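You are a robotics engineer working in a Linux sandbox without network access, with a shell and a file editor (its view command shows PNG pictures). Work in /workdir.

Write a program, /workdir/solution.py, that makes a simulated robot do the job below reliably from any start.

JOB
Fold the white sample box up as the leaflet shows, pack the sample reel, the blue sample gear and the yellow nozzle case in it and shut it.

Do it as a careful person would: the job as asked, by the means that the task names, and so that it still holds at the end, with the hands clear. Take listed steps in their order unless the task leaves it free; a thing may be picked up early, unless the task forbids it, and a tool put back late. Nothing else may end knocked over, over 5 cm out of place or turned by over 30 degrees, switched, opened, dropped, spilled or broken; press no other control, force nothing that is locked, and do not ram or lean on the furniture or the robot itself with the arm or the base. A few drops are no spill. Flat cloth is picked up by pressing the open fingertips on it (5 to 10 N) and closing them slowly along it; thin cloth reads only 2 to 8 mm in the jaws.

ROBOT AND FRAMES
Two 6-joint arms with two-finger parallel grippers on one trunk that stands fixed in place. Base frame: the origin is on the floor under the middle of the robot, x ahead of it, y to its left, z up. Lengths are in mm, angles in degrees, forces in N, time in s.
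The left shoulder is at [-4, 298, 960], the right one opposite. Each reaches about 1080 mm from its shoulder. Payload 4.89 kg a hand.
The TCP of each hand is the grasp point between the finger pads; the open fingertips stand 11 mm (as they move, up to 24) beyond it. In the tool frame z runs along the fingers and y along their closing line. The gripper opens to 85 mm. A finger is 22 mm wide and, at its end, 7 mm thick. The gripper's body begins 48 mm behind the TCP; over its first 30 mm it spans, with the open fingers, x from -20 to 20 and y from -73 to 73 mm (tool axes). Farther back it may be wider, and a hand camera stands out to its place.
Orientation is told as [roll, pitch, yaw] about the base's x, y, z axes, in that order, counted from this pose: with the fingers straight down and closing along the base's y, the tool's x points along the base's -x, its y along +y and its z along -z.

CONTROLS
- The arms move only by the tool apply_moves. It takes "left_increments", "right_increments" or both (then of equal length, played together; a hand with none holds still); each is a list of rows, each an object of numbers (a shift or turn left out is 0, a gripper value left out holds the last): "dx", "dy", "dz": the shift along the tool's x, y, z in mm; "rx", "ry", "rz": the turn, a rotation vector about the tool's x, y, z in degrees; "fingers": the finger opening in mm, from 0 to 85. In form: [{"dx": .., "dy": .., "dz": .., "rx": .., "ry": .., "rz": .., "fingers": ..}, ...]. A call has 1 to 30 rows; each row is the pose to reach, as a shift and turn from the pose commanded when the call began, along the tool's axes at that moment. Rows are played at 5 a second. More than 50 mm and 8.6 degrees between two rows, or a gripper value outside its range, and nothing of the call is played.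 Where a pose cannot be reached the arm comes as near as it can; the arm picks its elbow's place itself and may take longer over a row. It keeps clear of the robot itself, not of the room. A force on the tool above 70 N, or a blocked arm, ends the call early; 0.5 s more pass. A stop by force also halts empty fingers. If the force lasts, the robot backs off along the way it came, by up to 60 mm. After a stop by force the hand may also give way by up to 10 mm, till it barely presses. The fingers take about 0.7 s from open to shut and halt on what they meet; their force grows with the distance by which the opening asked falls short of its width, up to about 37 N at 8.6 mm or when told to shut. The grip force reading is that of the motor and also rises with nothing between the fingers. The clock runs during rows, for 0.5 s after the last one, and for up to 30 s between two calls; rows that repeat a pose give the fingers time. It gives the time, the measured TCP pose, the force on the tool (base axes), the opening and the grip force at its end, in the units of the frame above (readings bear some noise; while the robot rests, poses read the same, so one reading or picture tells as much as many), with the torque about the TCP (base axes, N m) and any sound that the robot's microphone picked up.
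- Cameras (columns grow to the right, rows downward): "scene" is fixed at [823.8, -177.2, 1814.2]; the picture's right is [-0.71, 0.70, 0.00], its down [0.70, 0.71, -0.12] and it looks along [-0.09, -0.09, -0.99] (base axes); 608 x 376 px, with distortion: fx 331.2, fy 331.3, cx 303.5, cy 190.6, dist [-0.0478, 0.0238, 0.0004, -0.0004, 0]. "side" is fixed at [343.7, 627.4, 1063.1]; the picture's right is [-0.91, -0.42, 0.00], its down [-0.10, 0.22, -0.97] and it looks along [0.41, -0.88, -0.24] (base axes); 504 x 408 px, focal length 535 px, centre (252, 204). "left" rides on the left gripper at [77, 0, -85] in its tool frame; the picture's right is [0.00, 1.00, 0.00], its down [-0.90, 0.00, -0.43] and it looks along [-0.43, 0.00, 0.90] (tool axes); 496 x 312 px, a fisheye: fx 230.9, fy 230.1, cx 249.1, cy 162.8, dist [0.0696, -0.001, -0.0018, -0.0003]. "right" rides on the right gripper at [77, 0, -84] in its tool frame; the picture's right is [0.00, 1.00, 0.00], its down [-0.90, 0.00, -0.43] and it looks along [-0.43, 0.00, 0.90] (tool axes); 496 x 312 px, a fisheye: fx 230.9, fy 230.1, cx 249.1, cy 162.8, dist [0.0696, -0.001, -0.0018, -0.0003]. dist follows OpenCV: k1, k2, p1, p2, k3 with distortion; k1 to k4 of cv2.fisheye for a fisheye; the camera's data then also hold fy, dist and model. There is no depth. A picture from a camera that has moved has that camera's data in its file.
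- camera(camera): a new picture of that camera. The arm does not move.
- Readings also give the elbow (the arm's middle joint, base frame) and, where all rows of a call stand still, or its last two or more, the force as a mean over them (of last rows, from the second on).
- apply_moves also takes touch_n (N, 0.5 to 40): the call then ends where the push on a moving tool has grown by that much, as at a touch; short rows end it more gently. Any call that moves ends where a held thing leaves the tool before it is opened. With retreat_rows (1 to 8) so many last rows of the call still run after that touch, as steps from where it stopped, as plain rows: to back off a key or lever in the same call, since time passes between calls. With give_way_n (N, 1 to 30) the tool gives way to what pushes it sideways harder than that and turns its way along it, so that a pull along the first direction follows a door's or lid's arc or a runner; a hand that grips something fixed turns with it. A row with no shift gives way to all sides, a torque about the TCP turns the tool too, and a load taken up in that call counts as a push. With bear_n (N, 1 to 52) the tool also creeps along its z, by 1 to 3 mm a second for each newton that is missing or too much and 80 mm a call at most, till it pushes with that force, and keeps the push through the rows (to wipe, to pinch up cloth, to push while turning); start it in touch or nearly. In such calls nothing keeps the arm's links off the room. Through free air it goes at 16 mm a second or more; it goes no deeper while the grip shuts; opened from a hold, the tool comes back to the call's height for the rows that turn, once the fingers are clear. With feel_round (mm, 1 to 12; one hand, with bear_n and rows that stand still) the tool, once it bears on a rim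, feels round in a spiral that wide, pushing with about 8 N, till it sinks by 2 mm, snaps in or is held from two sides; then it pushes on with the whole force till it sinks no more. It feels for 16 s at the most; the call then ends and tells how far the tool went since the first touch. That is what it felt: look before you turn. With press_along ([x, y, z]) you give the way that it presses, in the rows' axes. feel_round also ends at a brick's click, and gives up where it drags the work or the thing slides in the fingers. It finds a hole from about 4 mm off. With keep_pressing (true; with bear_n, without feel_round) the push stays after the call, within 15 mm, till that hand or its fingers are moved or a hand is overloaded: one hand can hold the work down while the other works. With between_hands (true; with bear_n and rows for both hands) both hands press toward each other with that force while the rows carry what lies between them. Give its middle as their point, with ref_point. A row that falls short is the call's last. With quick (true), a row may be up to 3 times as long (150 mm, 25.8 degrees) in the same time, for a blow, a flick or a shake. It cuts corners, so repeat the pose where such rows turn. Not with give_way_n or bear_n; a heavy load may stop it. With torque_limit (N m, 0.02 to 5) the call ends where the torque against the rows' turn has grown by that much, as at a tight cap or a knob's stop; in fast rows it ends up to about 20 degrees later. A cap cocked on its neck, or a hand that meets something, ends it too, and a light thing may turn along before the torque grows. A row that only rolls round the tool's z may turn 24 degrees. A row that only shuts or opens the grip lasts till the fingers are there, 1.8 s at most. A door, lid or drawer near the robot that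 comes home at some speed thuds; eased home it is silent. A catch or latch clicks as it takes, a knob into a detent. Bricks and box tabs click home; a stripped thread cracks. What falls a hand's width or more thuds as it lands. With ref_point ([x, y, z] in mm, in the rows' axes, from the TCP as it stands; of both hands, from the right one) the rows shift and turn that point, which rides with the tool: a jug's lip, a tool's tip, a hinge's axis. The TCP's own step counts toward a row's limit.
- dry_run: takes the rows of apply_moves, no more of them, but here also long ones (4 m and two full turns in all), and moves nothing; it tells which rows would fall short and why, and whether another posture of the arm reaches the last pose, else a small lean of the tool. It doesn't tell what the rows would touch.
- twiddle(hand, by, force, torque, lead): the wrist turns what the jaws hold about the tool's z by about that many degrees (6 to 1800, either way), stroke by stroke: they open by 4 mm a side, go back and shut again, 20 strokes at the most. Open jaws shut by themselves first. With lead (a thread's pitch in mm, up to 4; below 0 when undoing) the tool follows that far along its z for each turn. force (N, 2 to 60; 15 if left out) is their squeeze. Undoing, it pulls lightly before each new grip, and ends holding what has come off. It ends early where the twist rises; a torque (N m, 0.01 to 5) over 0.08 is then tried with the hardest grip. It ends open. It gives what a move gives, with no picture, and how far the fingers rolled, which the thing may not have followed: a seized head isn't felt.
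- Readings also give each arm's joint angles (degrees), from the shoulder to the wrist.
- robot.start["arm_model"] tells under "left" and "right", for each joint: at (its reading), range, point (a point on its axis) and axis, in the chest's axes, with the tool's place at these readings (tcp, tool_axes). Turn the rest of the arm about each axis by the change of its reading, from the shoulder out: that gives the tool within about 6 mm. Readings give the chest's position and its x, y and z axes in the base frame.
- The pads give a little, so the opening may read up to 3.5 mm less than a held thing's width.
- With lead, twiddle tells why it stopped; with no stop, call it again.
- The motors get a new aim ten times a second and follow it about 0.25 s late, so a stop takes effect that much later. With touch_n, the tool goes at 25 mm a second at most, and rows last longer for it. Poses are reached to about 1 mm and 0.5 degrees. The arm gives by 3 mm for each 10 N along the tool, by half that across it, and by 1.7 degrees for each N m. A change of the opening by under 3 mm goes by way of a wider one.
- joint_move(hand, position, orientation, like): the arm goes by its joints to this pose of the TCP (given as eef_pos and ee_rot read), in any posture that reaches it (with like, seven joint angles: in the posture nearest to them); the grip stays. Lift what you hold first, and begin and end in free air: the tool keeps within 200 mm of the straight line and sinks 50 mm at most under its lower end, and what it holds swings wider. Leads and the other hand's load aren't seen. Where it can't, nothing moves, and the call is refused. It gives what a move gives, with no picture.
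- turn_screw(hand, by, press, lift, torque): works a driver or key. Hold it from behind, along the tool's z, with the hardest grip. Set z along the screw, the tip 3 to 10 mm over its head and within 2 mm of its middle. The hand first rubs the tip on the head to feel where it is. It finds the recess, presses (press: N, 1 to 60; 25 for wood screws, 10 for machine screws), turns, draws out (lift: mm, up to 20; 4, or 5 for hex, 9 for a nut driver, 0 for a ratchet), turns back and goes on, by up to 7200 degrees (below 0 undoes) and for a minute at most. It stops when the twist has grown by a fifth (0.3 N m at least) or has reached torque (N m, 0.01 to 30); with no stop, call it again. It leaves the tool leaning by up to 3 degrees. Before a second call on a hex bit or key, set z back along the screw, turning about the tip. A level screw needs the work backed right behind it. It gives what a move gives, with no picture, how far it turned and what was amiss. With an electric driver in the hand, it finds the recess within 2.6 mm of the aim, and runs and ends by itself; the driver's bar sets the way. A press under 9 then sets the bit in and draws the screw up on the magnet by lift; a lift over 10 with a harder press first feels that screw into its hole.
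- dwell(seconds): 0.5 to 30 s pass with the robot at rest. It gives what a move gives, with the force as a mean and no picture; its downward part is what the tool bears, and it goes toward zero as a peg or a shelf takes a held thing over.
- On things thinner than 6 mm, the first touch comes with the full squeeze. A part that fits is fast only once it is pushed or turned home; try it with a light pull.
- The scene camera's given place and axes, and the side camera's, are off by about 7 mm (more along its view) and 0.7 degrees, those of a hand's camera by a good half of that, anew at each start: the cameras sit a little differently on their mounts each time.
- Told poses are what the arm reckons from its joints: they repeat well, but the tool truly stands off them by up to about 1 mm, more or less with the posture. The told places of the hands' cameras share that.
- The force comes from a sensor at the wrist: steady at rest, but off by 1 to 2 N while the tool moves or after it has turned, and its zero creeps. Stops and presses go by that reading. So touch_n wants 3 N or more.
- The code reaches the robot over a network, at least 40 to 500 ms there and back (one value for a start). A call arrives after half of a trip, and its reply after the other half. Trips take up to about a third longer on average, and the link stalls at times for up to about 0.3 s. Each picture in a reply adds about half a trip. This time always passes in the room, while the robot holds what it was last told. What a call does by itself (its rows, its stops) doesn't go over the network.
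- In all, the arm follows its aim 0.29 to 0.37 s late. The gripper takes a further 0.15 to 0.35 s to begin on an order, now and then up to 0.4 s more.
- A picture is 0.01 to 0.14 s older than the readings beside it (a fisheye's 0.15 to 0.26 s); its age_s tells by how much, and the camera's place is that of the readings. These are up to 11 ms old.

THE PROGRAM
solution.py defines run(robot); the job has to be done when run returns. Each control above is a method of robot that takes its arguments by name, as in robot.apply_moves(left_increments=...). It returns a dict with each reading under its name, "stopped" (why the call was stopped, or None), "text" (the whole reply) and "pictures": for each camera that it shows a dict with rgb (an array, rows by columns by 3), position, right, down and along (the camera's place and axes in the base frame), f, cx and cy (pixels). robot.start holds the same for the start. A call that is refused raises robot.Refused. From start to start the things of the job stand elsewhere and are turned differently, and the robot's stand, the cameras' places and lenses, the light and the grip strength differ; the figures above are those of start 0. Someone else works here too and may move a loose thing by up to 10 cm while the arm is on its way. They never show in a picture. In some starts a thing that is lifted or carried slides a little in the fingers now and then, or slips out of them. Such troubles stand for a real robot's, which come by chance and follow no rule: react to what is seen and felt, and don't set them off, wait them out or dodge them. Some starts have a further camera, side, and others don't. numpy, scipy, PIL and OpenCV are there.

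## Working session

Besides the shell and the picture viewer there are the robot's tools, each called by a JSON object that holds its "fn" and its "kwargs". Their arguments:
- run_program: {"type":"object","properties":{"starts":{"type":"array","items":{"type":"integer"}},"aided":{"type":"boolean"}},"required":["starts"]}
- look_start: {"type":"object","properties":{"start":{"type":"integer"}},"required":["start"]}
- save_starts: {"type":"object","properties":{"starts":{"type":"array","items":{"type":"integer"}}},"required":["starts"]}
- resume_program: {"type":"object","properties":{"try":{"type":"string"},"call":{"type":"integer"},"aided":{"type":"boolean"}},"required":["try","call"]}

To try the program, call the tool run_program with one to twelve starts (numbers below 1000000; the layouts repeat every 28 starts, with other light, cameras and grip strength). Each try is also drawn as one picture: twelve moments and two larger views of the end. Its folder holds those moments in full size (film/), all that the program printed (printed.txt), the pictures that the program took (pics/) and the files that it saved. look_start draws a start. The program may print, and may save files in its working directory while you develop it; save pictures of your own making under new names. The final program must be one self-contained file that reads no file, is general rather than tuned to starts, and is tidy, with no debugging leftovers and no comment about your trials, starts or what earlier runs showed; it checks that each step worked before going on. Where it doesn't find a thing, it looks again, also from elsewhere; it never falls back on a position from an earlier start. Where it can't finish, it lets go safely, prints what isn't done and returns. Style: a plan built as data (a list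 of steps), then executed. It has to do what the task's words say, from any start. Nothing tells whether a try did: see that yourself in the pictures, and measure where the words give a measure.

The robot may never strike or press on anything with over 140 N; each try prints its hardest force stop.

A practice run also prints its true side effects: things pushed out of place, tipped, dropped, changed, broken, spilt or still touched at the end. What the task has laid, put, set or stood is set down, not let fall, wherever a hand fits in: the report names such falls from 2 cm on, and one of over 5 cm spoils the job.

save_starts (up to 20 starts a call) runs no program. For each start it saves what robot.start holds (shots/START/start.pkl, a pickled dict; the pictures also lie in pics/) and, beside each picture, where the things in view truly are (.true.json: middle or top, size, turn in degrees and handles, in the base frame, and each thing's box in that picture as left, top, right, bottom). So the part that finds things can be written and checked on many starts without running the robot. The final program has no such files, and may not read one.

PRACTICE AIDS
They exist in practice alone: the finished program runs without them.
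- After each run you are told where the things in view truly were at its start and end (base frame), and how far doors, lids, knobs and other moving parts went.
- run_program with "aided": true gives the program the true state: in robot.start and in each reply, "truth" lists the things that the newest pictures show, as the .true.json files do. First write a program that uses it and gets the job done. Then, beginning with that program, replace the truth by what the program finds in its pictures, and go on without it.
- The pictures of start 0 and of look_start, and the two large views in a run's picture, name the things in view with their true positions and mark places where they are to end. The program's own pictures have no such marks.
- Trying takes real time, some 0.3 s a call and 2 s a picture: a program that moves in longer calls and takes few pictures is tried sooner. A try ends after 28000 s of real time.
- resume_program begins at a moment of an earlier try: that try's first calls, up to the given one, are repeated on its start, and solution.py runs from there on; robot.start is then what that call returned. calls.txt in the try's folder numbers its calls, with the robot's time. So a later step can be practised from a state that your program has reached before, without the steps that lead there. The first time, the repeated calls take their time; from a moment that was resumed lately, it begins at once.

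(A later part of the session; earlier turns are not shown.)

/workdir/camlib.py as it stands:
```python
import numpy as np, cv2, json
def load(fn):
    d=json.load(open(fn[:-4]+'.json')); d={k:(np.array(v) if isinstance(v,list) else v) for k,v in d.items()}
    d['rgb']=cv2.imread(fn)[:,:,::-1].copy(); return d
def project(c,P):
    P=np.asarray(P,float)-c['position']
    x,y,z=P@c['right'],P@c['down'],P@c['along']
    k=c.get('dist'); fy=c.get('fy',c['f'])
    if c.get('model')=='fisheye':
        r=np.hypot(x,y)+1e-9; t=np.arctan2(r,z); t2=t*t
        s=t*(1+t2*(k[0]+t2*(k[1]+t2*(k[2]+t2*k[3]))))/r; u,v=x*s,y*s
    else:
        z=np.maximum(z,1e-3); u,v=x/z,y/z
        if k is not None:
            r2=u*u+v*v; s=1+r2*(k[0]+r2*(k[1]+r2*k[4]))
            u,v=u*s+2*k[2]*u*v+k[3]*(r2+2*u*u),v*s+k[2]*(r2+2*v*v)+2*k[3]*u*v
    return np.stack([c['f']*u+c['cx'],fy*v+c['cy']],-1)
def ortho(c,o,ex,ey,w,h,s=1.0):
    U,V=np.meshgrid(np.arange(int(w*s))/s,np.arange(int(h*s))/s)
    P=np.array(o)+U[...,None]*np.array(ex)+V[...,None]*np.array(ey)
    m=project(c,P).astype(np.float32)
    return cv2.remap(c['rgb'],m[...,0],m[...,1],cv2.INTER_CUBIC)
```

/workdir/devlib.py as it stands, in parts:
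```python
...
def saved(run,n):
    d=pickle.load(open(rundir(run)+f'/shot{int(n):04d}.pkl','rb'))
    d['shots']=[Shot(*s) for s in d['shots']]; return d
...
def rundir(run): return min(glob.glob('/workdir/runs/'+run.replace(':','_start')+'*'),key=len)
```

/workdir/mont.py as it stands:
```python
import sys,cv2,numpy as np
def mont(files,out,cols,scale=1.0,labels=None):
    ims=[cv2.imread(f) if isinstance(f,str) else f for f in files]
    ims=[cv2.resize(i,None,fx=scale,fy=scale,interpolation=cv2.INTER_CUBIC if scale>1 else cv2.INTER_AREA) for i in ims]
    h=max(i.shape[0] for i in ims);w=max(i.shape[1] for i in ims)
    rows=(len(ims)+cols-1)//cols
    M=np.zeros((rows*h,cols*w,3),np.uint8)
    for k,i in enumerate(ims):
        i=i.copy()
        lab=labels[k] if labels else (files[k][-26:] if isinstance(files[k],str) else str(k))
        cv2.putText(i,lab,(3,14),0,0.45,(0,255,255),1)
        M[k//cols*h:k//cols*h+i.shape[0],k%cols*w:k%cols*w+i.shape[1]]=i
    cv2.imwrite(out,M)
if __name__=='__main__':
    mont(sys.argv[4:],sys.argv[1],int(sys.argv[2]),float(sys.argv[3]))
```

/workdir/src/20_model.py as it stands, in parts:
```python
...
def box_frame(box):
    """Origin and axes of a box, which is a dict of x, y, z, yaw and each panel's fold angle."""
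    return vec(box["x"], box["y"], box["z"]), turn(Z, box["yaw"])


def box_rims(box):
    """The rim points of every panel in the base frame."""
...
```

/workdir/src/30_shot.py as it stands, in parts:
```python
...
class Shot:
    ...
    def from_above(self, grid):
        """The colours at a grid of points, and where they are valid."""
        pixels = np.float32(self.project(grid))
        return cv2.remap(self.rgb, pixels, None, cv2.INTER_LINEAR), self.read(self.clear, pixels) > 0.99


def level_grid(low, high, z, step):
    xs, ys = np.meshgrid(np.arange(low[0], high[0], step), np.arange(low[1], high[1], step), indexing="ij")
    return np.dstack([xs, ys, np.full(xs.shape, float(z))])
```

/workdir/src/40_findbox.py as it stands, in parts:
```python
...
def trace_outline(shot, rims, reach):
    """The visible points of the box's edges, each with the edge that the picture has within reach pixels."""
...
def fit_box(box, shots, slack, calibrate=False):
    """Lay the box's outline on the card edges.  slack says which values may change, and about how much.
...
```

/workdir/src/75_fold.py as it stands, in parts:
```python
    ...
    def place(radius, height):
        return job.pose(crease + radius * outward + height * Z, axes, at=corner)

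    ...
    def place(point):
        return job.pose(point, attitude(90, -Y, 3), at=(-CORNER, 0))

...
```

{"fn": "run_program", "kwargs": {"starts": [12,8,27], "aided": true}}

```text
start 12: the program ran to its end; ended at 294 s after 154 calls; force stops 0; side effects: none; picture: runs/032_start12/film.png
truly, at the start (base frame, mm): white sample box middle [642.0, -18.0, 741.0], turned 4.0 degrees; sample reel middle [638.0, -388.0, 749.0], turned 19.0 degrees; white sample box inside top [642.0, -16.0, 742.0], turned 4.0 degrees; blue sample gear middle [738.0, -288.0, 748.0], turned -67.0 degrees; yellow nozzle case middle [559.0, -415.0, 748.0], turned 78.0 degrees; white sample box left back ear middle [529.0, 71.0, 741.0], turned to 0.0 degrees (shut 90.0, open 0.0); white sample box left side middle [534.0, -24.0, 741.0], turned to -0.0 degrees (shut 90.0, open 0.0); white sample box back wall middle [635.0, 78.0, 741.0], turned to -0.0 degrees (shut 90.0, open 0.0); white sample box left lid wing middle [532.0, 168.0, 741.0], turned to 0.0 degrees (shut 90.0, open 0.0); white sample box lid middle [630.0, 171.0, 741.0], turned to 0.0 degrees (shut 90.0, open 0.0); white sample box left front ear middle [541.0, -121.0, 741.0], turned to -0.0 degrees (shut 90.0, open 0.0); white sample box front wall middle [648.0, -114.0, 741.0], turned to -0.0 degrees (shut 90.0, open 0.0); white sample box right back ear middle [743.0, 85.0, 741.0], turned to 0.0 degrees (shut 90.0, open 0.0); white sample box right side middle [749.0, -11.0, 741.0], turned to -0.0 degrees (shut 90.0, open 0.0); white sample box wall top middle [650.0, -142.0, 741.0], turned to -0.0 degrees (shut 90.0, open 0.0); white sample box right lid wing middle [727.0, 181.0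, 741.0], turned to 0.0 degrees (shut 90.0, open 0.0)
truly, at the end (base frame, mm): white sample box middle [561.0, 71.0, 741.0], turned 1.0 degrees; sample reel middle [638.0, -388.0, 749.0], turned 19.0 degrees; white sample box inside top [561.0, 72.0, 742.0], turned 1.0 degrees; blue sample gear middle [738.0, -288.0, 748.0], turned -67.0 degrees; yellow nozzle case middle [559.0, -415.0, 748.0], turned 78.0 degrees; white sample box inner wall middle [564.0, -82.0, 741.0], turned to -0.0 degrees (shut 90.0, open 0.0); white sample box lid flap middle [555.0, 348.0, 741.0], turned to 0.0 degrees (shut 90.0, open 0.0); white sample box wall top middle [563.0, -54.0, 741.0], turned to -0.0 degrees (shut 90.0, open 0.0); white sample box left front ear middle [470.0, -26.0, 766.0], turned to -13.3 degrees (shut 90.0, open 0.0); white sample box right front ear middle [654.0, -23.0, 766.0], turned to -13.1 degrees (shut 90.0, open 0.0); white sample box front wall middle [563.0, -25.0, 741.0], turned to 0.0 degrees (shut 90.0, open 0.0); white sample box lid middle [557.0, 260.0, 741.0], turned to 0.0 degrees (shut 90.0, open 0.0); white sample box right lid wing middle [654.0, 265.0, 741.0], turned to 0.4 degrees (shut 90.0, open 0.0); white sample box left lid wing middle [459.0, 261.0, 741.0], turned to 0.5 degrees (shut 90.0, open 0.0); white sample box left side middle [475.0, 70.0, 767.0], turned to 79.9 degrees (shut 90.0, open 0.0); white sample box right side middle [645.0, 73.0, 767.0], turned to 82.4 degrees (shut 90.0, open 0.0)
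truly, parts that move: white sample box left back ear turns from 90 (shut) to 0 (open) degrees: 0 at the start, -28.7 to 167.4 on the way, 86.8 at the end; white sample box left side turns from 90 (shut) to 0 (open) degrees: -0 at the start, -0 to 150.3 on the way, 79.9 at the end; white sample box back wall turns from 90 (shut) to 0 (open) degrees: -0 at the start, -0 to 0.1 on the way, -0 at the end; white sample box left lid wing turns from 90 (shut) to 0 (open) degrees: 0 at the start, 0 to 0.5 on the way, 0.5 at the end; white sample box lid turns from 90 (shut) to 0 (open) degrees: 0 at the start, -0.1 to 0.1 on the way, 0 at the end; white sample box left front ear turns from 90 (shut) to 0 (open) degrees: -0 at the start, -28.8 to 0.2 on the way, -13.3 at the end; white sample box front wall turns from 90 (shut) to 0 (open) degrees: -0 at the start, -0 to 0.1 on the way, 0 at the end; white sample box right back ear turns from 90 (shut) to 0 (open) degrees: 0 at the start, -28.8 to 160.6 on the way, 83 at the end
Could not fold in the far front ear: the box does not look as it should
FAILED 8

start 8: the program ran to its end; ended at 311 s after 143 calls; force stops 0; side effects: none; picture: runs/032_start8/film.png
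truly, at the start (base frame, mm): white sample box middle [622.0, 62.0, 741.0], turned -163.0 degrees; sample reel middle [577.0, -367.0, 749.0], turned -25.0 degrees; white sample box inside top [622.0, 61.0, 742.0], turned -163.0 degrees; blue sample gear middle [733.0, -313.0, 748.0], turned -6.0 degrees; yellow nozzle case middle [805.0, -290.0, 748.0], turned -121.0 degrees; white sample box right front ear middle [491.0, 124.0, 741.0], turned to -0.0 degrees (shut 90.0, open 0.0); white sample box right side middle [519.0, 31.0, 741.0], turned to -0.0 degrees (shut 90.0, open 0.0); white sample box front wall middle [594.0, 154.0, 741.0], turned to -0.0 degrees (shut 90.0, open 0.0); white sample box wall top middle [586.0, 182.0, 741.0], turned to -0.0 degrees (shut 90.0, open 0.0); white sample box inner wall middle [578.0, 209.0, 741.0], turned to -0.0 degrees (shut 90.0, open 0.0); white sample box right back ear middle [546.0, -60.0, 741.0], turned to 0.0 degrees (shut 90.0, open 0.0); white sample box back wall middle [649.0, -30.0, 741.0], turned to -0.0 degrees (shut 90.0, open 0.0); white sample box left front ear middle [697.0, 185.0, 741.0], turned to -0.0 degrees (shut 90.0, open 0.0); white sample box left side middle [725.0, 93.0, 741.0], turned to -0.0 degrees (shut 90.0, open 0.0); white sample box left back ear middle [752.0, 1.0, 741.0], turned to 0.0 degrees (shut 90.0, open 0.0); white sample box lid middle [676.0, -119.0, 741.0], turned to 0.0 degrees (shut 90.0, open 0.0)
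truly, at the end (base frame, mm): white sample box middle [546.0, 77.0, 741.0], turned -5.0 degrees; sample reel middle [577.0, -367.0, 749.0], turned -25.0 degrees; white sample box inside top [546.0, 78.0, 742.0], turned -5.0 degrees; blue sample gear middle [733.0, -313.0, 748.0], turned -6.0 degrees; yellow nozzle case middle [805.0, -290.0, 748.0], turned -121.0 degrees; white sample box inner wall middle [532.0, -76.0, 741.0], turned to 0.0 degrees (shut 90.0, open 0.0); white sample box lid flap middle [571.0, 353.0, 741.0], turned to 0.5 degrees (shut 90.0, open 0.0); white sample box wall top middle [535.0, -47.0, 741.0], turned to 0.0 degrees (shut 90.0, open 0.0); white sample box front wall middle [538.0, -19.0, 741.0], turned to 0.0 degrees (shut 90.0, open 0.0); white sample box right front ear middle [644.0, -29.0, 741.0], turned to 0.1 degrees (shut 90.0, open 0.0); white sample box lid middle [563.0, 265.0, 741.0], turned to -0.0 degrees (shut 90.0, open 0.0); white sample box left lid wing middle [466.0, 277.0, 741.0], turned to 0.4 degrees (shut 90.0, open 0.0); white sample box left front ear middle [431.0, -9.0, 741.0], turned to 0.1 degrees (shut 90.0, open 0.0); white sample box right lid wing middle [661.0, 260.0, 741.0], turned to 0.5 degrees (shut 90.0, open 0.0); white sample box right side middle [653.0, 67.0, 741.0], turned to 0.2 degrees (shut 90.0, open 0.0); white sample box back wall middle [555.0, 173.0, 741.0], turned to 0.0 degrees (shut 90.0, open 0.0)
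truly, parts that move: white sample box right front ear turns from 90 (shut) to 0 (open) degrees: -0 at the start, -0.1 to 0.2 on the way, 0.1 at the end; white sample box right side turns from 90 (shut) to 0 (open) degrees: -0 at the start, -0 to 0.4 on the way, 0.2 at the end; white sample box front wall turns from 90 (shut) to 0 (open) degrees: -0 at the start, -0.2 to -0 on the way, 0 at the end; white sample box wall top turns from 90 (shut) to 0 (open) degrees: -0 at the start, -0 to -0 on the way, 0 at the end; white sample box inner wall turns from 90 (shut) to 0 (open) degrees: -0 at the start, -0 to -0 on the way, 0 at the end; white sample box right back ear turns from 90 (shut) to 0 (open) degrees: 0 at the start, 0 to 0.6 on the way, 0.3 at the end; white sample box back wall turns from 90 (shut) to 0 (open) degrees: -0 at the start, -0 to 0.1 on the way, 0 at the end; white sample box left front ear turns from 90 (shut) to 0 (open) degrees: -0 at the start, -0 to 0.2 on the way, 0.1 at the end
Could not slide the blank to the work place: the blank does not follow the fingers
FAILED 2

start 27: the program ran to its end; ended at 35 s after 21 calls; force stops 0; side effects: none; picture: runs/032_start27/film.png
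truly, at the start (base frame, mm): white sample box middle [725.0, -83.0, 741.0], turned 4.0 degrees; sample reel middle [993.0, -263.0, 749.0], turned 63.0 degrees; white sample box inside top [725.0, -82.0, 742.0], turned 4.0 degrees; blue sample gear middle [847.0, -302.0, 748.0], turned 148.0 degrees; yellow nozzle case middle [621.0, -404.0, 748.0], turned 83.0 degrees; white sample box left lid wing middle [613.0, 101.0, 741.0], turned to 0.0 degrees (shut 90.0, open 0.0); white sample box lid middle [711.0, 105.0, 741.0], turned to 0.0 degrees (shut 90.0, open 0.0); white sample box left back ear middle [611.0, 4.0, 741.0], turned to 0.0 degrees (shut 90.0, open 0.0); white sample box back wall middle [718.0, 13.0, 741.0], turned to -0.0 degrees (shut 90.0, open 0.0); white sample box lid flap middle [704.0, 193.0, 741.0], turned to 0.0 degrees (shut 90.0, open 0.0); white sample box right lid wing middle [808.0, 116.0, 741.0], turned to 0.0 degrees (shut 90.0, open 0.0); white sample box left side middle [618.0, -91.0, 741.0], turned to -0.0 degrees (shut 90.0, open 0.0); white sample box right back ear middle [825.0, 20.0, 741.0], turned to 0.0 degrees (shut 90.0, open 0.0); white sample box right side middle [832.0, -75.0, 741.0], turned to -0.0 degrees (shut 90.0, open 0.0); white sample box left front ear middle [626.0, -187.0, 741.0], turned to -0.0 degrees (shut 90.0, open 0.0); white sample box front wall middle [732.0, -179.0, 741.0], turned to -0.0 degrees (shut 90.0, open 0.0)
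truly, at the end (base frame, mm): white sample box middle [725.0, -83.0, 741.0], turned 4.0 degrees; sample reel middle [993.0, -263.0, 749.0], turned 63.0 degrees; white sample box inside top [725.0, -82.0, 742.0], turned 4.0 degrees; blue sample gear middle [847.0, -302.0, 748.0], turned 148.0 degrees; yellow nozzle case middle [621.0, -404.0, 748.0], turned 83.0 degrees; white sample box left front ear middle [626.0, -187.0, 741.0], turned to -0.0 degrees (shut 90.0, open 0.0); white sample box wall top middle [735.0, -208.0, 741.0], turned to -0.0 degrees (shut 90.0, open 0.0); white sample box front wall middle [732.0, -179.0, 741.0], turned to -0.0 degrees (shut 90.0, open 0.0); white sample box inner wall middle [737.0, -236.0, 741.0], turned to -0.0 degrees (shut 90.0, open 0.0); white sample box left side middle [618.0, -91.0, 741.0], turned to -0.0 degrees (shut 90.0, open 0.0); white sample box right front ear middle [839.0, -171.0, 741.0], turned to -0.0 degrees (shut 90.0, open 0.0); white sample box left back ear middle [611.0, 4.0, 741.0], turned to 0.0 degrees (shut 90.0, open 0.0); white sample box right side middle [832.0, -75.0, 741.0], turned to -0.0 degrees (shut 90.0, open 0.0); white sample box back wall middle [718.0, 13.0, 741.0], turned to -0.0 degrees (shut 90.0, open 0.0); white sample box right back ear middle [825.0, 20.0, 741.0], turned to 0.0 degrees (shut 90.0, open 0.0); white sample box lid flap middle [704.0, 193.0, 741.0], turned to 0.0 degrees (shut 90.0, open 0.0)
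truly, parts that move: white sample box left lid wing turns from 90 (shut) to 0 (open) degrees: 0 at the start, 0 to 0 on the way, 0 at the end; white sample box lid turns from 90 (shut) to 0 (open) degrees: 0 at the start, 0 to 0 on the way, 0 at the end; white sample box left back ear turns from 90 (shut) to 0 (open) degrees: 0 at the start, 0 to 0 on the way, 0 at the end; white sample box back wall turns from 90 (shut) to 0 (open) degrees: -0 at the start, -0 to -0 on the way, -0 at the end; white sample box lid flap turns from 90 (shut) to 0 (open) degrees: 0 at the start, 0 to 0 on the way, 0 at the end; white sample box right lid wing turns from 90 (shut) to 0 (open) degrees: 0 at the start, 0 to 0 on the way, 0 at the end; white sample box left side turns from 90 (shut) to 0 (open) degrees: -0 at the start, -0 to -0 on the way, -0 at the end; white sample box right back ear turns from 90 (shut) to 0 (open) degrees: 0 at the start, 0 to 0 on the way, 0 at the end
Could not slide the blank to the work place: the box does not look as it should
FAILED 2
```

```bash
cd /workdir; W=170 ./lg 032:12 | grep -v '^ \[.*fold_panel\|feel_edge'; W=170 ./lg 032:8 2 | head -60; ./lg 032:27
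```

```text
STEP 0 call 0 t=0 find the blank  
 [1] wait<shoot | box[642,-18,741,4,0] reel[638,-388,749,0,0] gear[738,-288,748,0,0] case[559,-415,748,78,0]
STEP 1 call 4 t=1.1 take the samples out of the blank's way err x+0.3 y-0.4 z-4.6 yaw-0.2  
STEP 2 call 13 t=16.5 slide the blank to the work place err x+0.4 y-0.2 z-4.6 yaw-0.4  
 LOOK 17 right 880/899 err x+0.9 y+0.2 z-4.6 yaw-0.1 
 [19] drag:58<slide_blank:87 R[0.1,39.8,4.7]F[-0.3,0.0,-0.3]w0.0 | stopped in row 19 (right hand): TOUCH; the co
 [20] drag:66<slide_blank:87 R[-76.1,135.9,1.4]F[2.7,-3.6,9.0]w0.0 | box[580,52,741,2,0]
 [21] drag:69<slide_blank:87 R[0.3,39.4,31.5]F[0.8,-1.0,-1.1]w0.0 |
 LOOK 26 failed
 LOOK 28 right 859/867 err x+0.8 y+0.8 z-1.4 yaw-0.2 
 LOOK 31 right 875/884 err x+0.2 y+1.4 z-1.4 yaw-0.1 
 [34] drag:58<slide_blank:89 R[-1.6,-54.8,1.8]F[-0.1,0.3,1.1]w0.0 | stopped in row 19 (right hand): TOUCH; the co
 [35] drag:58<slide_blank:89 L[2.0,135.2,2.7]F[1.6,0.0,0.6]w0.0 | stopped in row 19 (left hand): TOUCH; the com
 [36] drag:66<slide_blank:89 L[-16.3,156.3,1.9]F[-2.3,-1.9,10.0]w0.0 R[-24.8,-32.4,0.9]F[3.4,-0.9,6.2]w0.0 | box[565,68,741,2,0]
 [37] drag:69<slide_blank:89 L[1.8,135.6,33.1]F[0.7,1.3,-0.6]w0.0 R[-1.9,-54.5,32.7]F[-0.3,0.7,1.1]w0.0 |
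 LOOK 43 right 881/889 err x+1.2 y+1.8 z-0.7 yaw-0.2 
 [46] drag:58<slide_blank:89 R[-1.5,-54.7,0.8]F[1.3,-1.0,0.7]w0.0 | stopped in row 20 (right hand): TOUCH; the co
 [47] drag:58<slide_blank:89 L[1.6,134.6,2.0]F[0.5,0.7,0.9]w0.0 | stopped in row 19 (left hand): TOUCH; the com
 [48] drag:66<slide_blank:89 L[-5.2,139.1,1.9]F[0.4,-1.5,10.3]w0.0 R[-10.6,-49.9,0.9]F[3.6,-1.0,6.9]w0.0 | box[560,71,741,2,0]
 [49] drag:69<slide_blank:89 L[0.8,134.8,32.8]F[0.2,0.8,-1.2]w0.0 R[-1.9,-55.3,31.9]F[0.5,-0.6,-1.5]w0.0 |
 LOOK 55 right 861/892 err x-0.0 y+1.8 z-0.8 yaw-0.2 
STEP 3 call 55 t=98.0 calibrate the cameras err x-0.0 y+1.8 z-0.8 yaw-0.2  
STEP 4 call 89 t=151.5 fold up the near side err x-1.9 y+0.8 z-0.8 yaw-0.5  
 LOOK 94 left 814/826 err x-2.4 y+0.6 z-0.8 yaw-0.4 
 [97] press<hold R[0.3,-30.1,6.9]F[-6.8,-2.1,31.0]w0.0 |
 LOOK 100 left 752/761 err x-2.6 y+0.5 z-0.8 yaw-0.3 
 LOOK 115 left 821/911 err x-2.8 y+0.3 z-0.8 yaw-0.3 LS=92(89)
STEP 5 call 115 t=207.3 fold up the far side  
 [124] rise<travel L[152.9,20.4,99.5]F[0.3,-0.1,0.6]w0.0 | leaflet[914,145,873,-92,0]
 LOOK 127 left 951/1051 err x-6.3 y-0.1 z-0.8 yaw-1.2 RS=87(89)
STEP 6 call 127 t=239.1 fold in the far back ear  
 [129] fold_ear:68 L[59.7,25.9,21.4]F[-1.0,0.7,0.3]w0.0 | RS=84 RB=161
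 [130] fold_ear:69 L[41.8,89.0,76.4]F[-0.7,0.3,0.1]w0.0 | RB=83
 LOOK 134 left 846/1006 err x-2.9 y-0.4 z-0.8 yaw-0.4 RB=82(83)
STEP 7 call 134 t=254.2 fold in the near back ear  
 [136] fold_ear:68 L[-60.0,25.8,22.4]F[-0.6,0.5,0.0]w0.0 | LS=80 LB=167
 [137] fold_ear:69 L[-41.5,89.2,77.1]F[0.2,-0.3,-0.2]w0.0 | LB=87
 LOOK 141 left 864/951 err x-2.4 y-0.6 z-0.8 yaw-0.2 LB=84(87)
STEP 8 call 141 t=268.8 fold in the far front ear  
 [142] let_go<hold R[-2.2,-29.2,28.9]F[0.9,-0.1,-0.2]w0.0 |
 LOOK 149 failed
 LOOK 151 failed
 LOOK 151 failed
 [152] back_off:38 L[0.1,39.0,125.3]F[-1.3,4.5,1.2]w0.0 |
FAILED fold in the far front ear
STEP 2 call 9 t=13.6 slide the blank to the work place err x-5.4 y-5.2 z+2.6 yaw+0.3  
 LOOK 13 right 761/763 err x-1.8 y-4.8 z+2.6 yaw+0.2 
 [15] drag:58<slide_blank:87 R[-0.2,40.5,-0.8]F[-0.7,0.9,0.4]w0.0 | stopped in row 20 (right hand): TOUCH; the co
 [16] drag:66<slide_blank:87 R[68.2,-79.6,1.2]F[1.5,-2.5,7.1]w0.0 | box[558,126,741,-162,0]
 [17] drag:69<slide_blank:87 R[0.1,41.2,33.7]F[-1.1,1.0,-1.8]w0.0 |
 LOOK 22 failed
 LOOK 24 right 836/837 err x-1.8 y-5.3 z+0.3 yaw+0.3 
 LOOK 27 right 754/763 err x-0.5 y-6.0 z+0.3 yaw+0.1 
 [30] drag:58<slide_blank:89 R[69.7,104.4,1.4]F[0.6,0.2,0.5]w0.0 | stopped in row 20 (right hand): TOUCH; the co
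 [31] drag:58<slide_blank:89 L[-70.2,-24.0,1.5]F[1.0,0.6,0.9]w0.0 | stopped in row 19 (left hand): TOUCH; the com
 [32] drag:66<slide_blank:89 L[45.8,-95.8,1.4]F[2.8,1.7,9.7]w0.0 R[5.5,90.0,1.4]F[-3.0,-3.0,8.2]w0.0 | box[520,148,741,-136,0]
 [33] drag:69<slide_blank:89 L[-70.7,-25.4,33.0]F[-0.6,-0.7,1.8]w0.0 R[70.0,104.4,34.1]F[0.2,-1.4,1.0]w0.0 |
 LOOK 39 failed
 LOOK 41 right 605/615 err x+0.2 y-4.7 z+0.3 yaw-0.2 
 [44] drag:58<slide_blank:89 R[90.4,66.1,1.5]F[0.6,0.2,0.8]w0.0 | stopped in row 19 (right hand): TOUCH; the co
 [45] drag:58<slide_blank:89 L[-90.4,14.3,1.6]F[0.7,-0.5,0.9]w0.0 | stopped in row 19 (left hand): TOUCH; the com
 [46] drag:66<slide_blank:89 L[-12.3,-63.3,1.3]F[2.9,1.2,9.2]w0.0 R[34.4,120.2,1.3]F[-1.6,-3.3,8.2]w0.0 | box[489,134,741,-112,0]
 [47] drag:69<slide_blank:89 L[-91.1,13.2,33.9]F[-1.2,-0.8,1.5]w0.0 R[90.6,65.8,34.9]F[0.0,-1.4,2.6]w0.0 |
 LOOK 53 failed
 LOOK 55 right 578/578 err x+1.0 y-4.1 z+0.3 yaw-0.3 
 [58] drag:58<slide_blank:89 R[94.0,26.6,1.3]F[0.0,0.4,1.3]w0.0 | stopped in row 19 (right hand): TOUCH; the co
 [59] drag:58<slide_blank:89 L[-93.8,53.2,1.4]F[0.3,-0.5,0.6]w0.0 | stopped in row 20 (left hand): TOUCH; the com
 [60] drag:66<slide_blank:89 L[-60.8,-29.1,1.5]F[5.3,-1.4,9.5]w0.0 R[57.1,118.9,1.4]F[-3.5,-1.2,8.5]w0.0 | box[493,94,741,-56,0]
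 [61] drag:69<slide_blank:89 L[-94.4,53.4,32.7]F[-0.1,-1.0,0.5]w0.0 R[93.9,26.2,33.7]F[-0.7,-1.3,1.9]w0.0 |
 LOOK 67 right 572/576 err x+1.1 y-3.7 z+0.2 yaw+0.8 
 [70] drag:58<slide_blank:89 R[44.2,-43.5,1.5]F[0.0,0.6,1.3]w0.0 | stopped in row 19 (right hand): TOUCH; the co
 [71] drag:58<slide_blank:89 L[-43.5,123.8,1.6]F[1.1,-0.5,0.9]w0.0 | stopped in row 20 (left hand): TOUCH; the com
 [72] drag:66<slide_blank:89 L[-81.9,74.3,1.5]F[2.1,2.2,10.2]w0.0 R[106.4,49.5,1.4]F[-4.2,-4.3,8.1]w0.0 | box[518,75,741,-27,0]
 [73] drag:69<slide_blank:89 L[-44.4,124.2,34.0]F[-1.0,-1.0,1.1]w0.0 R[44.5,-43.8,34.3]F[-0.3,-1.3,1.1]w0.0 |
 LOOK 79 failed
 LOOK 81 right 716/722 err x+0.5 y-3.2 z+0.3 yaw+0.5 
 [84] drag:58<slide_blank:89 R[22.0,-52.8,1.3]F[0.5,1.1,1.3]w0.0 | stopped in row 20 (right hand): TOUCH; the co
 [85] drag:58<slide_blank:89 L[-21.3,131.7,1.6]F[0.9,-0.1,1.1]w0.0 | stopped in row 19 (left hand): TOUCH; the com
 [86] drag:66<slide_blank:89 L[-48.2,126.9,1.5]F[3.1,0.6,7.4]w0.0 R[70.5,-20.9,1.3]F[-2.6,-1.6,7.1]w0.0 | box[536,78,741,-18,0]
 [87] drag:69<slide_blank:89 L[-21.5,132.3,32.8]F[-0.4,-1.9,0.3]w0.0 R[21.9,-52.9,33.7]F[-0.3,-0.9,0.9]w0.0 |
 LOOK 93 failed
 LOOK 95 failed
 LOOK 95 right 760/766 err x-0.2 y-2.4 z+0.3 yaw+0.4 
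 [98] drag:58<slide_blank:89 R[14.7,-53.7,1.3]F[1.1,0.1,0.5]w0.0 | stopped in row 20 (right hand): TOUCH; the co
 [99] drag:58<slide_blank:89 L[-14.6,133.5,1.6]F[0.8,-0.4,1.1]w0.0 | stopped in row 19 (left hand): TOUCH; the com
 [100] drag:66<slide_blank:89 L[-38.2,126.9,1.5]F[3.9,-0.5,7.9]w0.0 R[45.1,-42.8,1.1]F[-4.1,-0.8,8.0]w0.0 | box[540,78,741,-13,0]
 [101] drag:69<slide_blank:89 L[-15.5,133.2,32.9]F[-0.2,-0.2,0.0]w0.0 R[14.9,-53.5,33.3]F[-0.1,-1.2,-0.1]w0.0 |
 LOOK 107 right 758/766 err x-0.4 y-1.9 z+0.3 yaw+0.4 
 [110] drag:58<slide_blank:89 R[10.9,-54.1,1.3]F[-0.7,0.0,1.0]w0.0 | stopped in row 19 (right hand): TOUCH; the co
 [111] drag:58<slide_blank:89 L[-10.3,134.4,1.5]F[1.4,-1.6,1.4]w0.0 | stopped in row 20 (left hand): TOUCH; the com
 [112] drag:66<slide_blank:89 L[-26.8,130.3,1.5]F[4.7,0.6,8.0]w0.0 R[32.0,-49.4,1.5]F[-4.8,-0.7,8.8]w0.0 | box[543,78,741,-9,0]
 [113] drag:69<slide_blank:89 L[-10.5,134.0,32.6]F[0.2,-1.4,0.1]w0.0 R[10.6,-55.0,33.3]F[-0.1,0.0,0.0]w0.0 |
 LOOK 119 right 777/778 err x-0.4 y-2.3 z+0.2 yaw+0.6 
 [122] drag:58<slide_blank:89 R[7.6,-53.7,1.6]F[0.9,-0.2,0.8]w0.0 | stopped in row 19 (right hand): TOUCH; the co
 [123] drag:58<slide_blank:89 L[-7.1,135.2,1.7]F[-0.6,0.3,1.1]w0.0 | stopped in row 19 (left hand): TOUCH; the com
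 [124] drag:66<slide_blank:89 L[-18.2,133.4,1.2]F[2.4,0.4,6.1]w0.0 R[23.3,-51.3,1.1]F[-2.4,-1.5,7.8]w0.0 | box[545,78,741,-7,0]
 [125] drag:69<slide_blank:89 L[-7.7,134.6,32.6]F[0.0,-0.3,0.7]w0.0 R[7.4,-54.1,33.7]F[0.1,-1.0,0.3]w0.0 |
 LOOK 131 right 783/783 err x-1.0 y-2.2 z+0.4 yaw+0.3 
 [134] drag:58<slide_blank:89 R[5.6,-54.1,1.2]F[-0.6,0.0,0.6]w0.0 | stopped in row 19 (right hand): TOUCH; the co
 [135] drag:58<slide_blank:89 L[-5.0,134.6,1.5]F[1.1,0.3,0.7]w0.0 | stopped in row 20 (left hand): TOUCH; the com
 [136] drag:66<slide_blank:89 L[-12.0,133.4,1.7]F[5.4,0.4,7.4]w0.0 R[17.6,-53.2,1.3]F[-3.8,0.0,7.5]w0.0 | box[546,77,741,-5,0]
 [137] drag:69<slide_blank:89 L[-6.1,134.9,33.6]F[0.1,0.0,-0.5]w0.0 R[5.0,-54.5,33.9]F[-0.4,-1.0,-0.7]w0.0 |
 [138] back_off:38 L[-5.9,134.8,82.9]F[0.2,-0.7,-1.1]w0.0 |
 [139] back_off:38 R[5.7,-54.4,83.2]F[0.7,-0.7,-1.0]w0.0 |
FAILED slide the blank to the work place
STEP 0 call 0 t=0 find the blank  
 [1] wait<shoot | box[725,-83,741,4,0] reel[993,-263,749,0,0] gear[847,-302,748,0,0] case[621,-404,748,83,0]
STEP 1 call 4 t=1.2 take the samples out of the blank's way err x-0.1 y+1.3 z-2.3 yaw+0.2  
STEP 2 call 13 t=19.7 slide the blank to the work place err x-0.1 y+1.4 z-2.3 yaw+0.3  
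 LOOK 17 failed
 LOOK 19 failed
 LOOK 19 failed
FAILED slide the blank to the work place
```

```bash
cd /workdir; W=170 ./lg 032:12 4 5| grep  '^ \[.*fold_panel\|feel_edge'; ./sv 032:27 t 1.5 17 032:12@149 032:12@127 032:12@141
```

```text
 [95] hold<fold_panel:25 R[0.2,-30.1,75.1]F[3.7,3.9,-3.2]w0.0 |
 [96] hold<fold_panel:25 R[0.5,-29.9,7.4]F[0.0,-0.1,1.3]w0.0 | stopped in row 17 (right hand): TOUCH; the co
 [102] fold_panel:45 L[-151.2,20.1,-2.4]F[-0.1,0.8,0.3]w0.0 |
 [103] feel_edge:16<fold_panel:47 L[-147.1,20.0,-1.8]F[-1.0,0.7,-0.4]w0.0 |
 [104] feel_edge:18<fold_panel:47 L[-145.6,20.0,-1.3]F[-0.3,-0.6,0.5]w0.0 |
 [105] feel_edge:18<fold_panel:47 L[-143.6,19.9,-1.9]F[-0.2,0.0,0.1]w0.0 |
 [106] feel_edge:18<fold_panel:47 L[-143.0,19.4,-1.8]F[-2.5,-1.1,0.5]w0.0 |
 [107] feel_edge:18<fold_panel:47 L[-142.9,19.5,-1.9]F[-4.5,-0.7,0.7]w0.0 |
 [108] fold_panel:49 L[-113.8,20.1,39.1]F[-3.2,-0.2,0.6]w0.0 | LS=62 box[562,72,741,1,0]
 [109] fold_panel:50 L[-52.2,19.9,24.7]F[-8.6,1.7,7.8]w0.0 | LS=148 LF=-18 LB=-18
 [110] wait<fold_panel:51 L[-51.1,20.1,23.3]F[-5.3,1.7,4.1]w0.0 R[2.5,-29.8,6.6]F[-0.1,-1.1,29.6]w0.0 | LS=150 LF=-29 LB=-29
 [111] fold_panel:52 L[-148.5,20.3,46.1]F[0.4,-0.5,0.1]w0.0 | LS=89 LF=-13 LB=-13
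 [117] fold_panel:45 L[151.0,20.0,0.9]F[-0.1,0.2,0.6]w0.0 | stopped in row 5 (left hand): TOUCH; the comm
 [118] feel_edge:16<fold_panel:47 L[147.1,20.1,0.5]F[0.8,-0.5,1.7]w0.0 |
 [119] feel_edge:18<fold_panel:47 L[147.0,20.1,0.7]F[5.0,-1.0,0.8]w0.0 |
 [120] fold_panel:49 L[117.0,20.4,39.9]F[2.0,1.1,-0.1]w0.0 | RS=66
 [121] fold_panel:50 L[58.2,19.8,25.7]F[8.9,0.5,7.1]w0.0 | RS=147 RF=-17 RB=-17
 [122] wait<fold_panel:51 L[56.4,19.9,23.6]F[4.4,0.0,3.4]w0.0 R[0.0,-29.4,6.6]F[-1.5,-0.9,29.8]w0.0 | RS=150 RF=-29 RB=-29
 [123] fold_panel:52 L[153.1,20.3,45.8]F[-0.9,0.1,-0.3]w0.0 | RS=89 RF=-13 RB=-13
```

View /workdir/v/a.png

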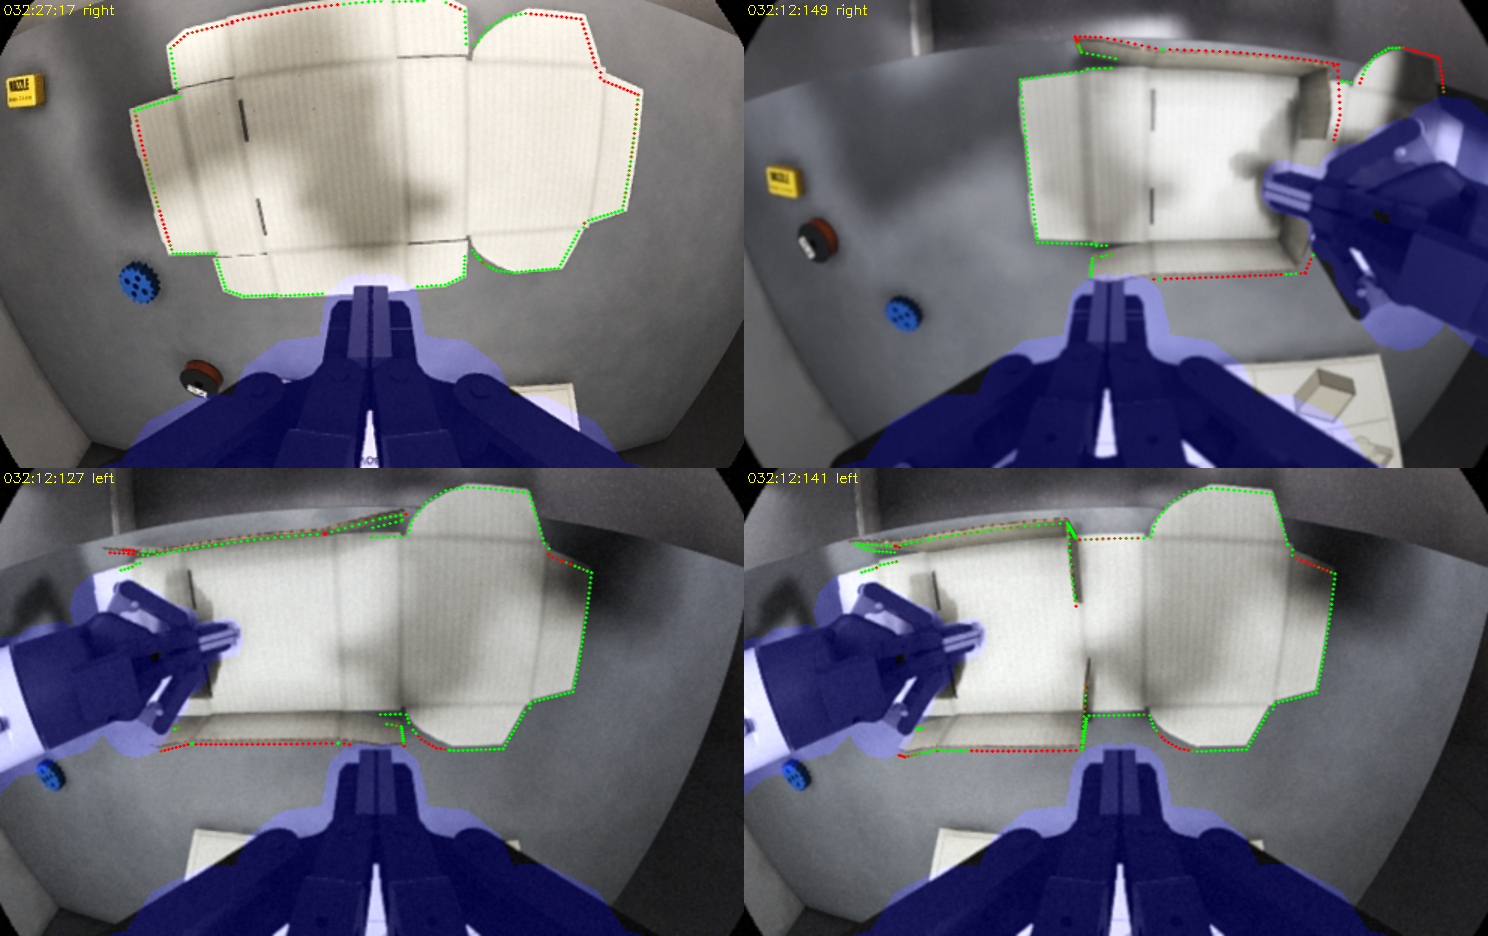

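```bash
cd /workdir; ls runs/032_start12/shot*; cat > t9.py <<'E'
from devlib import *
run=sys.argv[1]; ns=[int(f[-8:-4]) for f in sorted(glob.glob(rundir(run)+'/shot*.pkl'))]; a,b=int(sys.argv[2]),int(sys.argv[3])
D=[saved(run,n) for n in ns if a<n<=b]; S=[s for d in D for s in d['shots'] if s.name!='scene']; t=D[-1]['true']
M={h:np.zeros(6) for h in HANDS}
for s in S: s.mount=M[s.name]
for sl in ({'x':10,'y':10,'yaw':3},{'x':10,'y':10,'yaw':3,'z':10}):
    box=fit_box(D[-1]['box'],S,sl,True); print([round(box[k]-t[k],2) for k in('x','y','z','yaw')],{h:m.round(2) for h,m in M.items()})
    for s in S:
        b=fit_box(box,[s],{'x':10,'y':10,'yaw':3,'z':10}); o=trace_outline(s,box_rims(box),3)
        print(s.name,s.place()[0].round(),np.round([b[k]-box[k] for k in('x','y','z','yaw')],2),round(o.offset.mean(),2),round(o.offset.std(),2))
E
python t9.py 032:12 55 89
```

```text
runs/032_start12/shot0004.pkl
runs/032_start12/shot0009.pkl
runs/032_start12/shot0013.pkl
runs/032_start12/shot0017.pkl
runs/032_start12/shot0026.pkl
runs/032_start12/shot0028.pkl
runs/032_start12/shot0031.pkl
runs/032_start12/shot0043.pkl
runs/032_start12/shot0055.pkl
runs/032_start12/shot0058.pkl
runs/032_start12/shot0061.pkl
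runs/032_start12/shot0064.pkl
runs/032_start12/shot0067.pkl
runs/032_start12/shot0070.pkl
runs/032_start12/shot0074.pkl
runs/032_start12/shot0077.pkl
runs/032_start12/shot0080.pkl
runs/032_start12/shot0083.pkl
runs/032_start12/shot0086.pkl
runs/032_start12/shot0089.pkl
runs/032_start12/shot0094.pkl
runs/032_start12/shot0100.pkl
runs/032_start12/shot0115.pkl
runs/032_start12/shot0127.pkl
runs/032_start12/shot0134.pkl
runs/032_start12/shot0141.pkl
runs/032_start12/shot0149.pkl
runs/032_start12/shot0151.pkl
[np.float64(-1.75), np.float64(0.78), np.float64(-0.82), np.float64(-0.38)] {'left': array([-1.11, -0.94,  1.04, -0.48,  0.13,  0.23]), 'right': array([ 1.97, -0.86, -5.87, -0.32,  0.24, -0.04])}
right [543.  35. 973.] [ 0.21  0.19 -0.06 -0.19] -0.28 0.9
right [ 545.   35. 1153.] [-0.29 -0.42  0.67  0.06] 0.09 0.69
right [ 544.  193. 1153.] [-0.03  0.76  1.78 -0.01] 0.11 0.74
right [545. 193. 973.] [0.17 0.58 0.14 0.05] -0.3 1.01
right [ 478.  114. 1047.] [ 0.17 -0.01 -0.36  0.03] -0.14 0.76
left [548.  37. 968.] [ 0.01  0.12  0.18 -0.16] -0.27 0.91
left [ 548.   37. 1147.] [-0.55 -0.29  0.51  0.05] 0.09 0.83
left [ 542.  189. 1146.] [-0.27  0.32  1.04 -0.02] 0.02 0.76
left [541. 189. 967.] [ 0.06 -0.09  0.14  0.11] -0.27 0.95
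left [ 480.  110. 1041.] [ 0.02 -0.25 -0.37  0.04] -0.13 0.8
[np.float64(-1.75), np.float64(0.79), np.float64(-1.96), np.float64(-0.39)] {'left': array([-1.11, -1.42,  2.07, -0.48,  0.13,  0.23]), 'right': array([ 1.95, -1.29, -4.83, -0.31,  0.25, -0.04])}
right [543.  35. 971.] [ 0.21  0.22 -0.05 -0.2 ] -0.27 0.91
right [ 545.   35. 1152.] [-0.3  -0.46  0.7   0.06] 0.09 0.7
right [ 544.  193. 1152.] [-0.03  0.78  1.76 -0.01] 0.11 0.74
right [545. 193. 972.] [0.17 0.54 0.13 0.05] -0.3 1.0
right [ 478.  114. 1046.] [ 0.16 -0.02 -0.35  0.03] -0.13 0.76
left [548.  37. 966.] [-0.    0.09  0.18 -0.15] -0.27 0.91
left [ 548.   37. 1146.] [-0.57 -0.15  0.47  0.02] 0.09 0.84
left [ 542.  189. 1145.] [-0.27  0.29  1.02 -0.03] 0.02 0.76
left [541. 189. 966.] [ 0.07 -0.13  0.15  0.11] -0.27 0.95
left [ 480.  110. 1040.] [ 0.03 -0.25 -0.37  0.04] -0.13 0.8
```

```bash
cd /workdir; cat > t10.py <<'E'
from devlib import *
run=sys.argv[1]; ns=[int(f[-8:-4]) for f in sorted(glob.glob(rundir(run)+'/shot*.pkl'))]; a,b=int(sys.argv[2]),int(sys.argv[3])
D=[saved(run,n) for n in ns if a<n<=b]; S=[s for d in D for s in d['shots'] if s.name!='scene']; t=D[-1]['true']
M={h:np.zeros(6) for h in HANDS}
for s in S: s.mount=M[s.name]
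box=fit_box(D[-1]['box'],S,{'x':10,'y':10,'yaw':3},True)
o,A=box_frame(box); k=3
g=level_grid((-150,-200),(150,320),1.5,1/k)@A.T+o
acc=0;w=1e-6
for s in S:
    if s.place()[0][2]>1100: continue
    c,v=s.from_above(g); acc=acc+c*v[...,None]; w=w+v[...,None]
im=np.uint8(acc/w)[:,:,::-1].copy()
P=np.concatenate(list(RIMS.values()))
for p in P: cv2.circle(im,(int((p[1]+200)*k*8),int((p[0]+150)*k*8)),8,(0,0,255),-1,cv2.LINE_AA,3)
cv2.imwrite('v/a.png',im)
T=D[-1]['T']
for n in T:
    if 'pivot' in T[n]: print(n,((vec(*T[n]['pivot'])-o)@A).round(1),((vec(*T[n]['centre'])-o)@A).round(1))
print(T['white sample box'],box['yaw'],t['yaw'])
E
python t10.py 032:12 55 89
```

```text
inner wall [   2.7 -128.5    1.8] [   2.1 -154.5    1.8]
lid flap [  1.8 253.6   1.8] [  1.3 276.6   1.8]
wall top [   1.9 -123.5    1.8] [   2.8 -125.5    1.8]
front wall [  2.1 -70.5   1.8] [  2.5 -97.5   1.8]
left front ear [-105.9  -67.9    1.8] [-104.6  -98.     1.8]
right front ear [110.2 -68.    1.8] [109.5 -97.    1.8]
lid [  1.7 121.6   1.8] [  1.2 187.6   1.8]
right lid wing [ 79.3 188.8   1.8] [ 99.3 191.3   1.8]
left lid wing [-75.8 188.4   1.8] [-96.7 190.9   1.8]
left side [-79.3  -1.5   1.8] [-105.3   -0.9    1.8]
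right side [82.8 -0.4  1.8] [109.8  -1.    1.8]
{'name': 'white sample box', 'centre': [559.0, 72.0, 741.0], 'size': [162.0, 139.0, 2.0], 'yaw': 2.0, 'tilt': 0, 'foot_top_z': [740.0, 742.0]} 1.3562179474278764 1.7410757062578182
```

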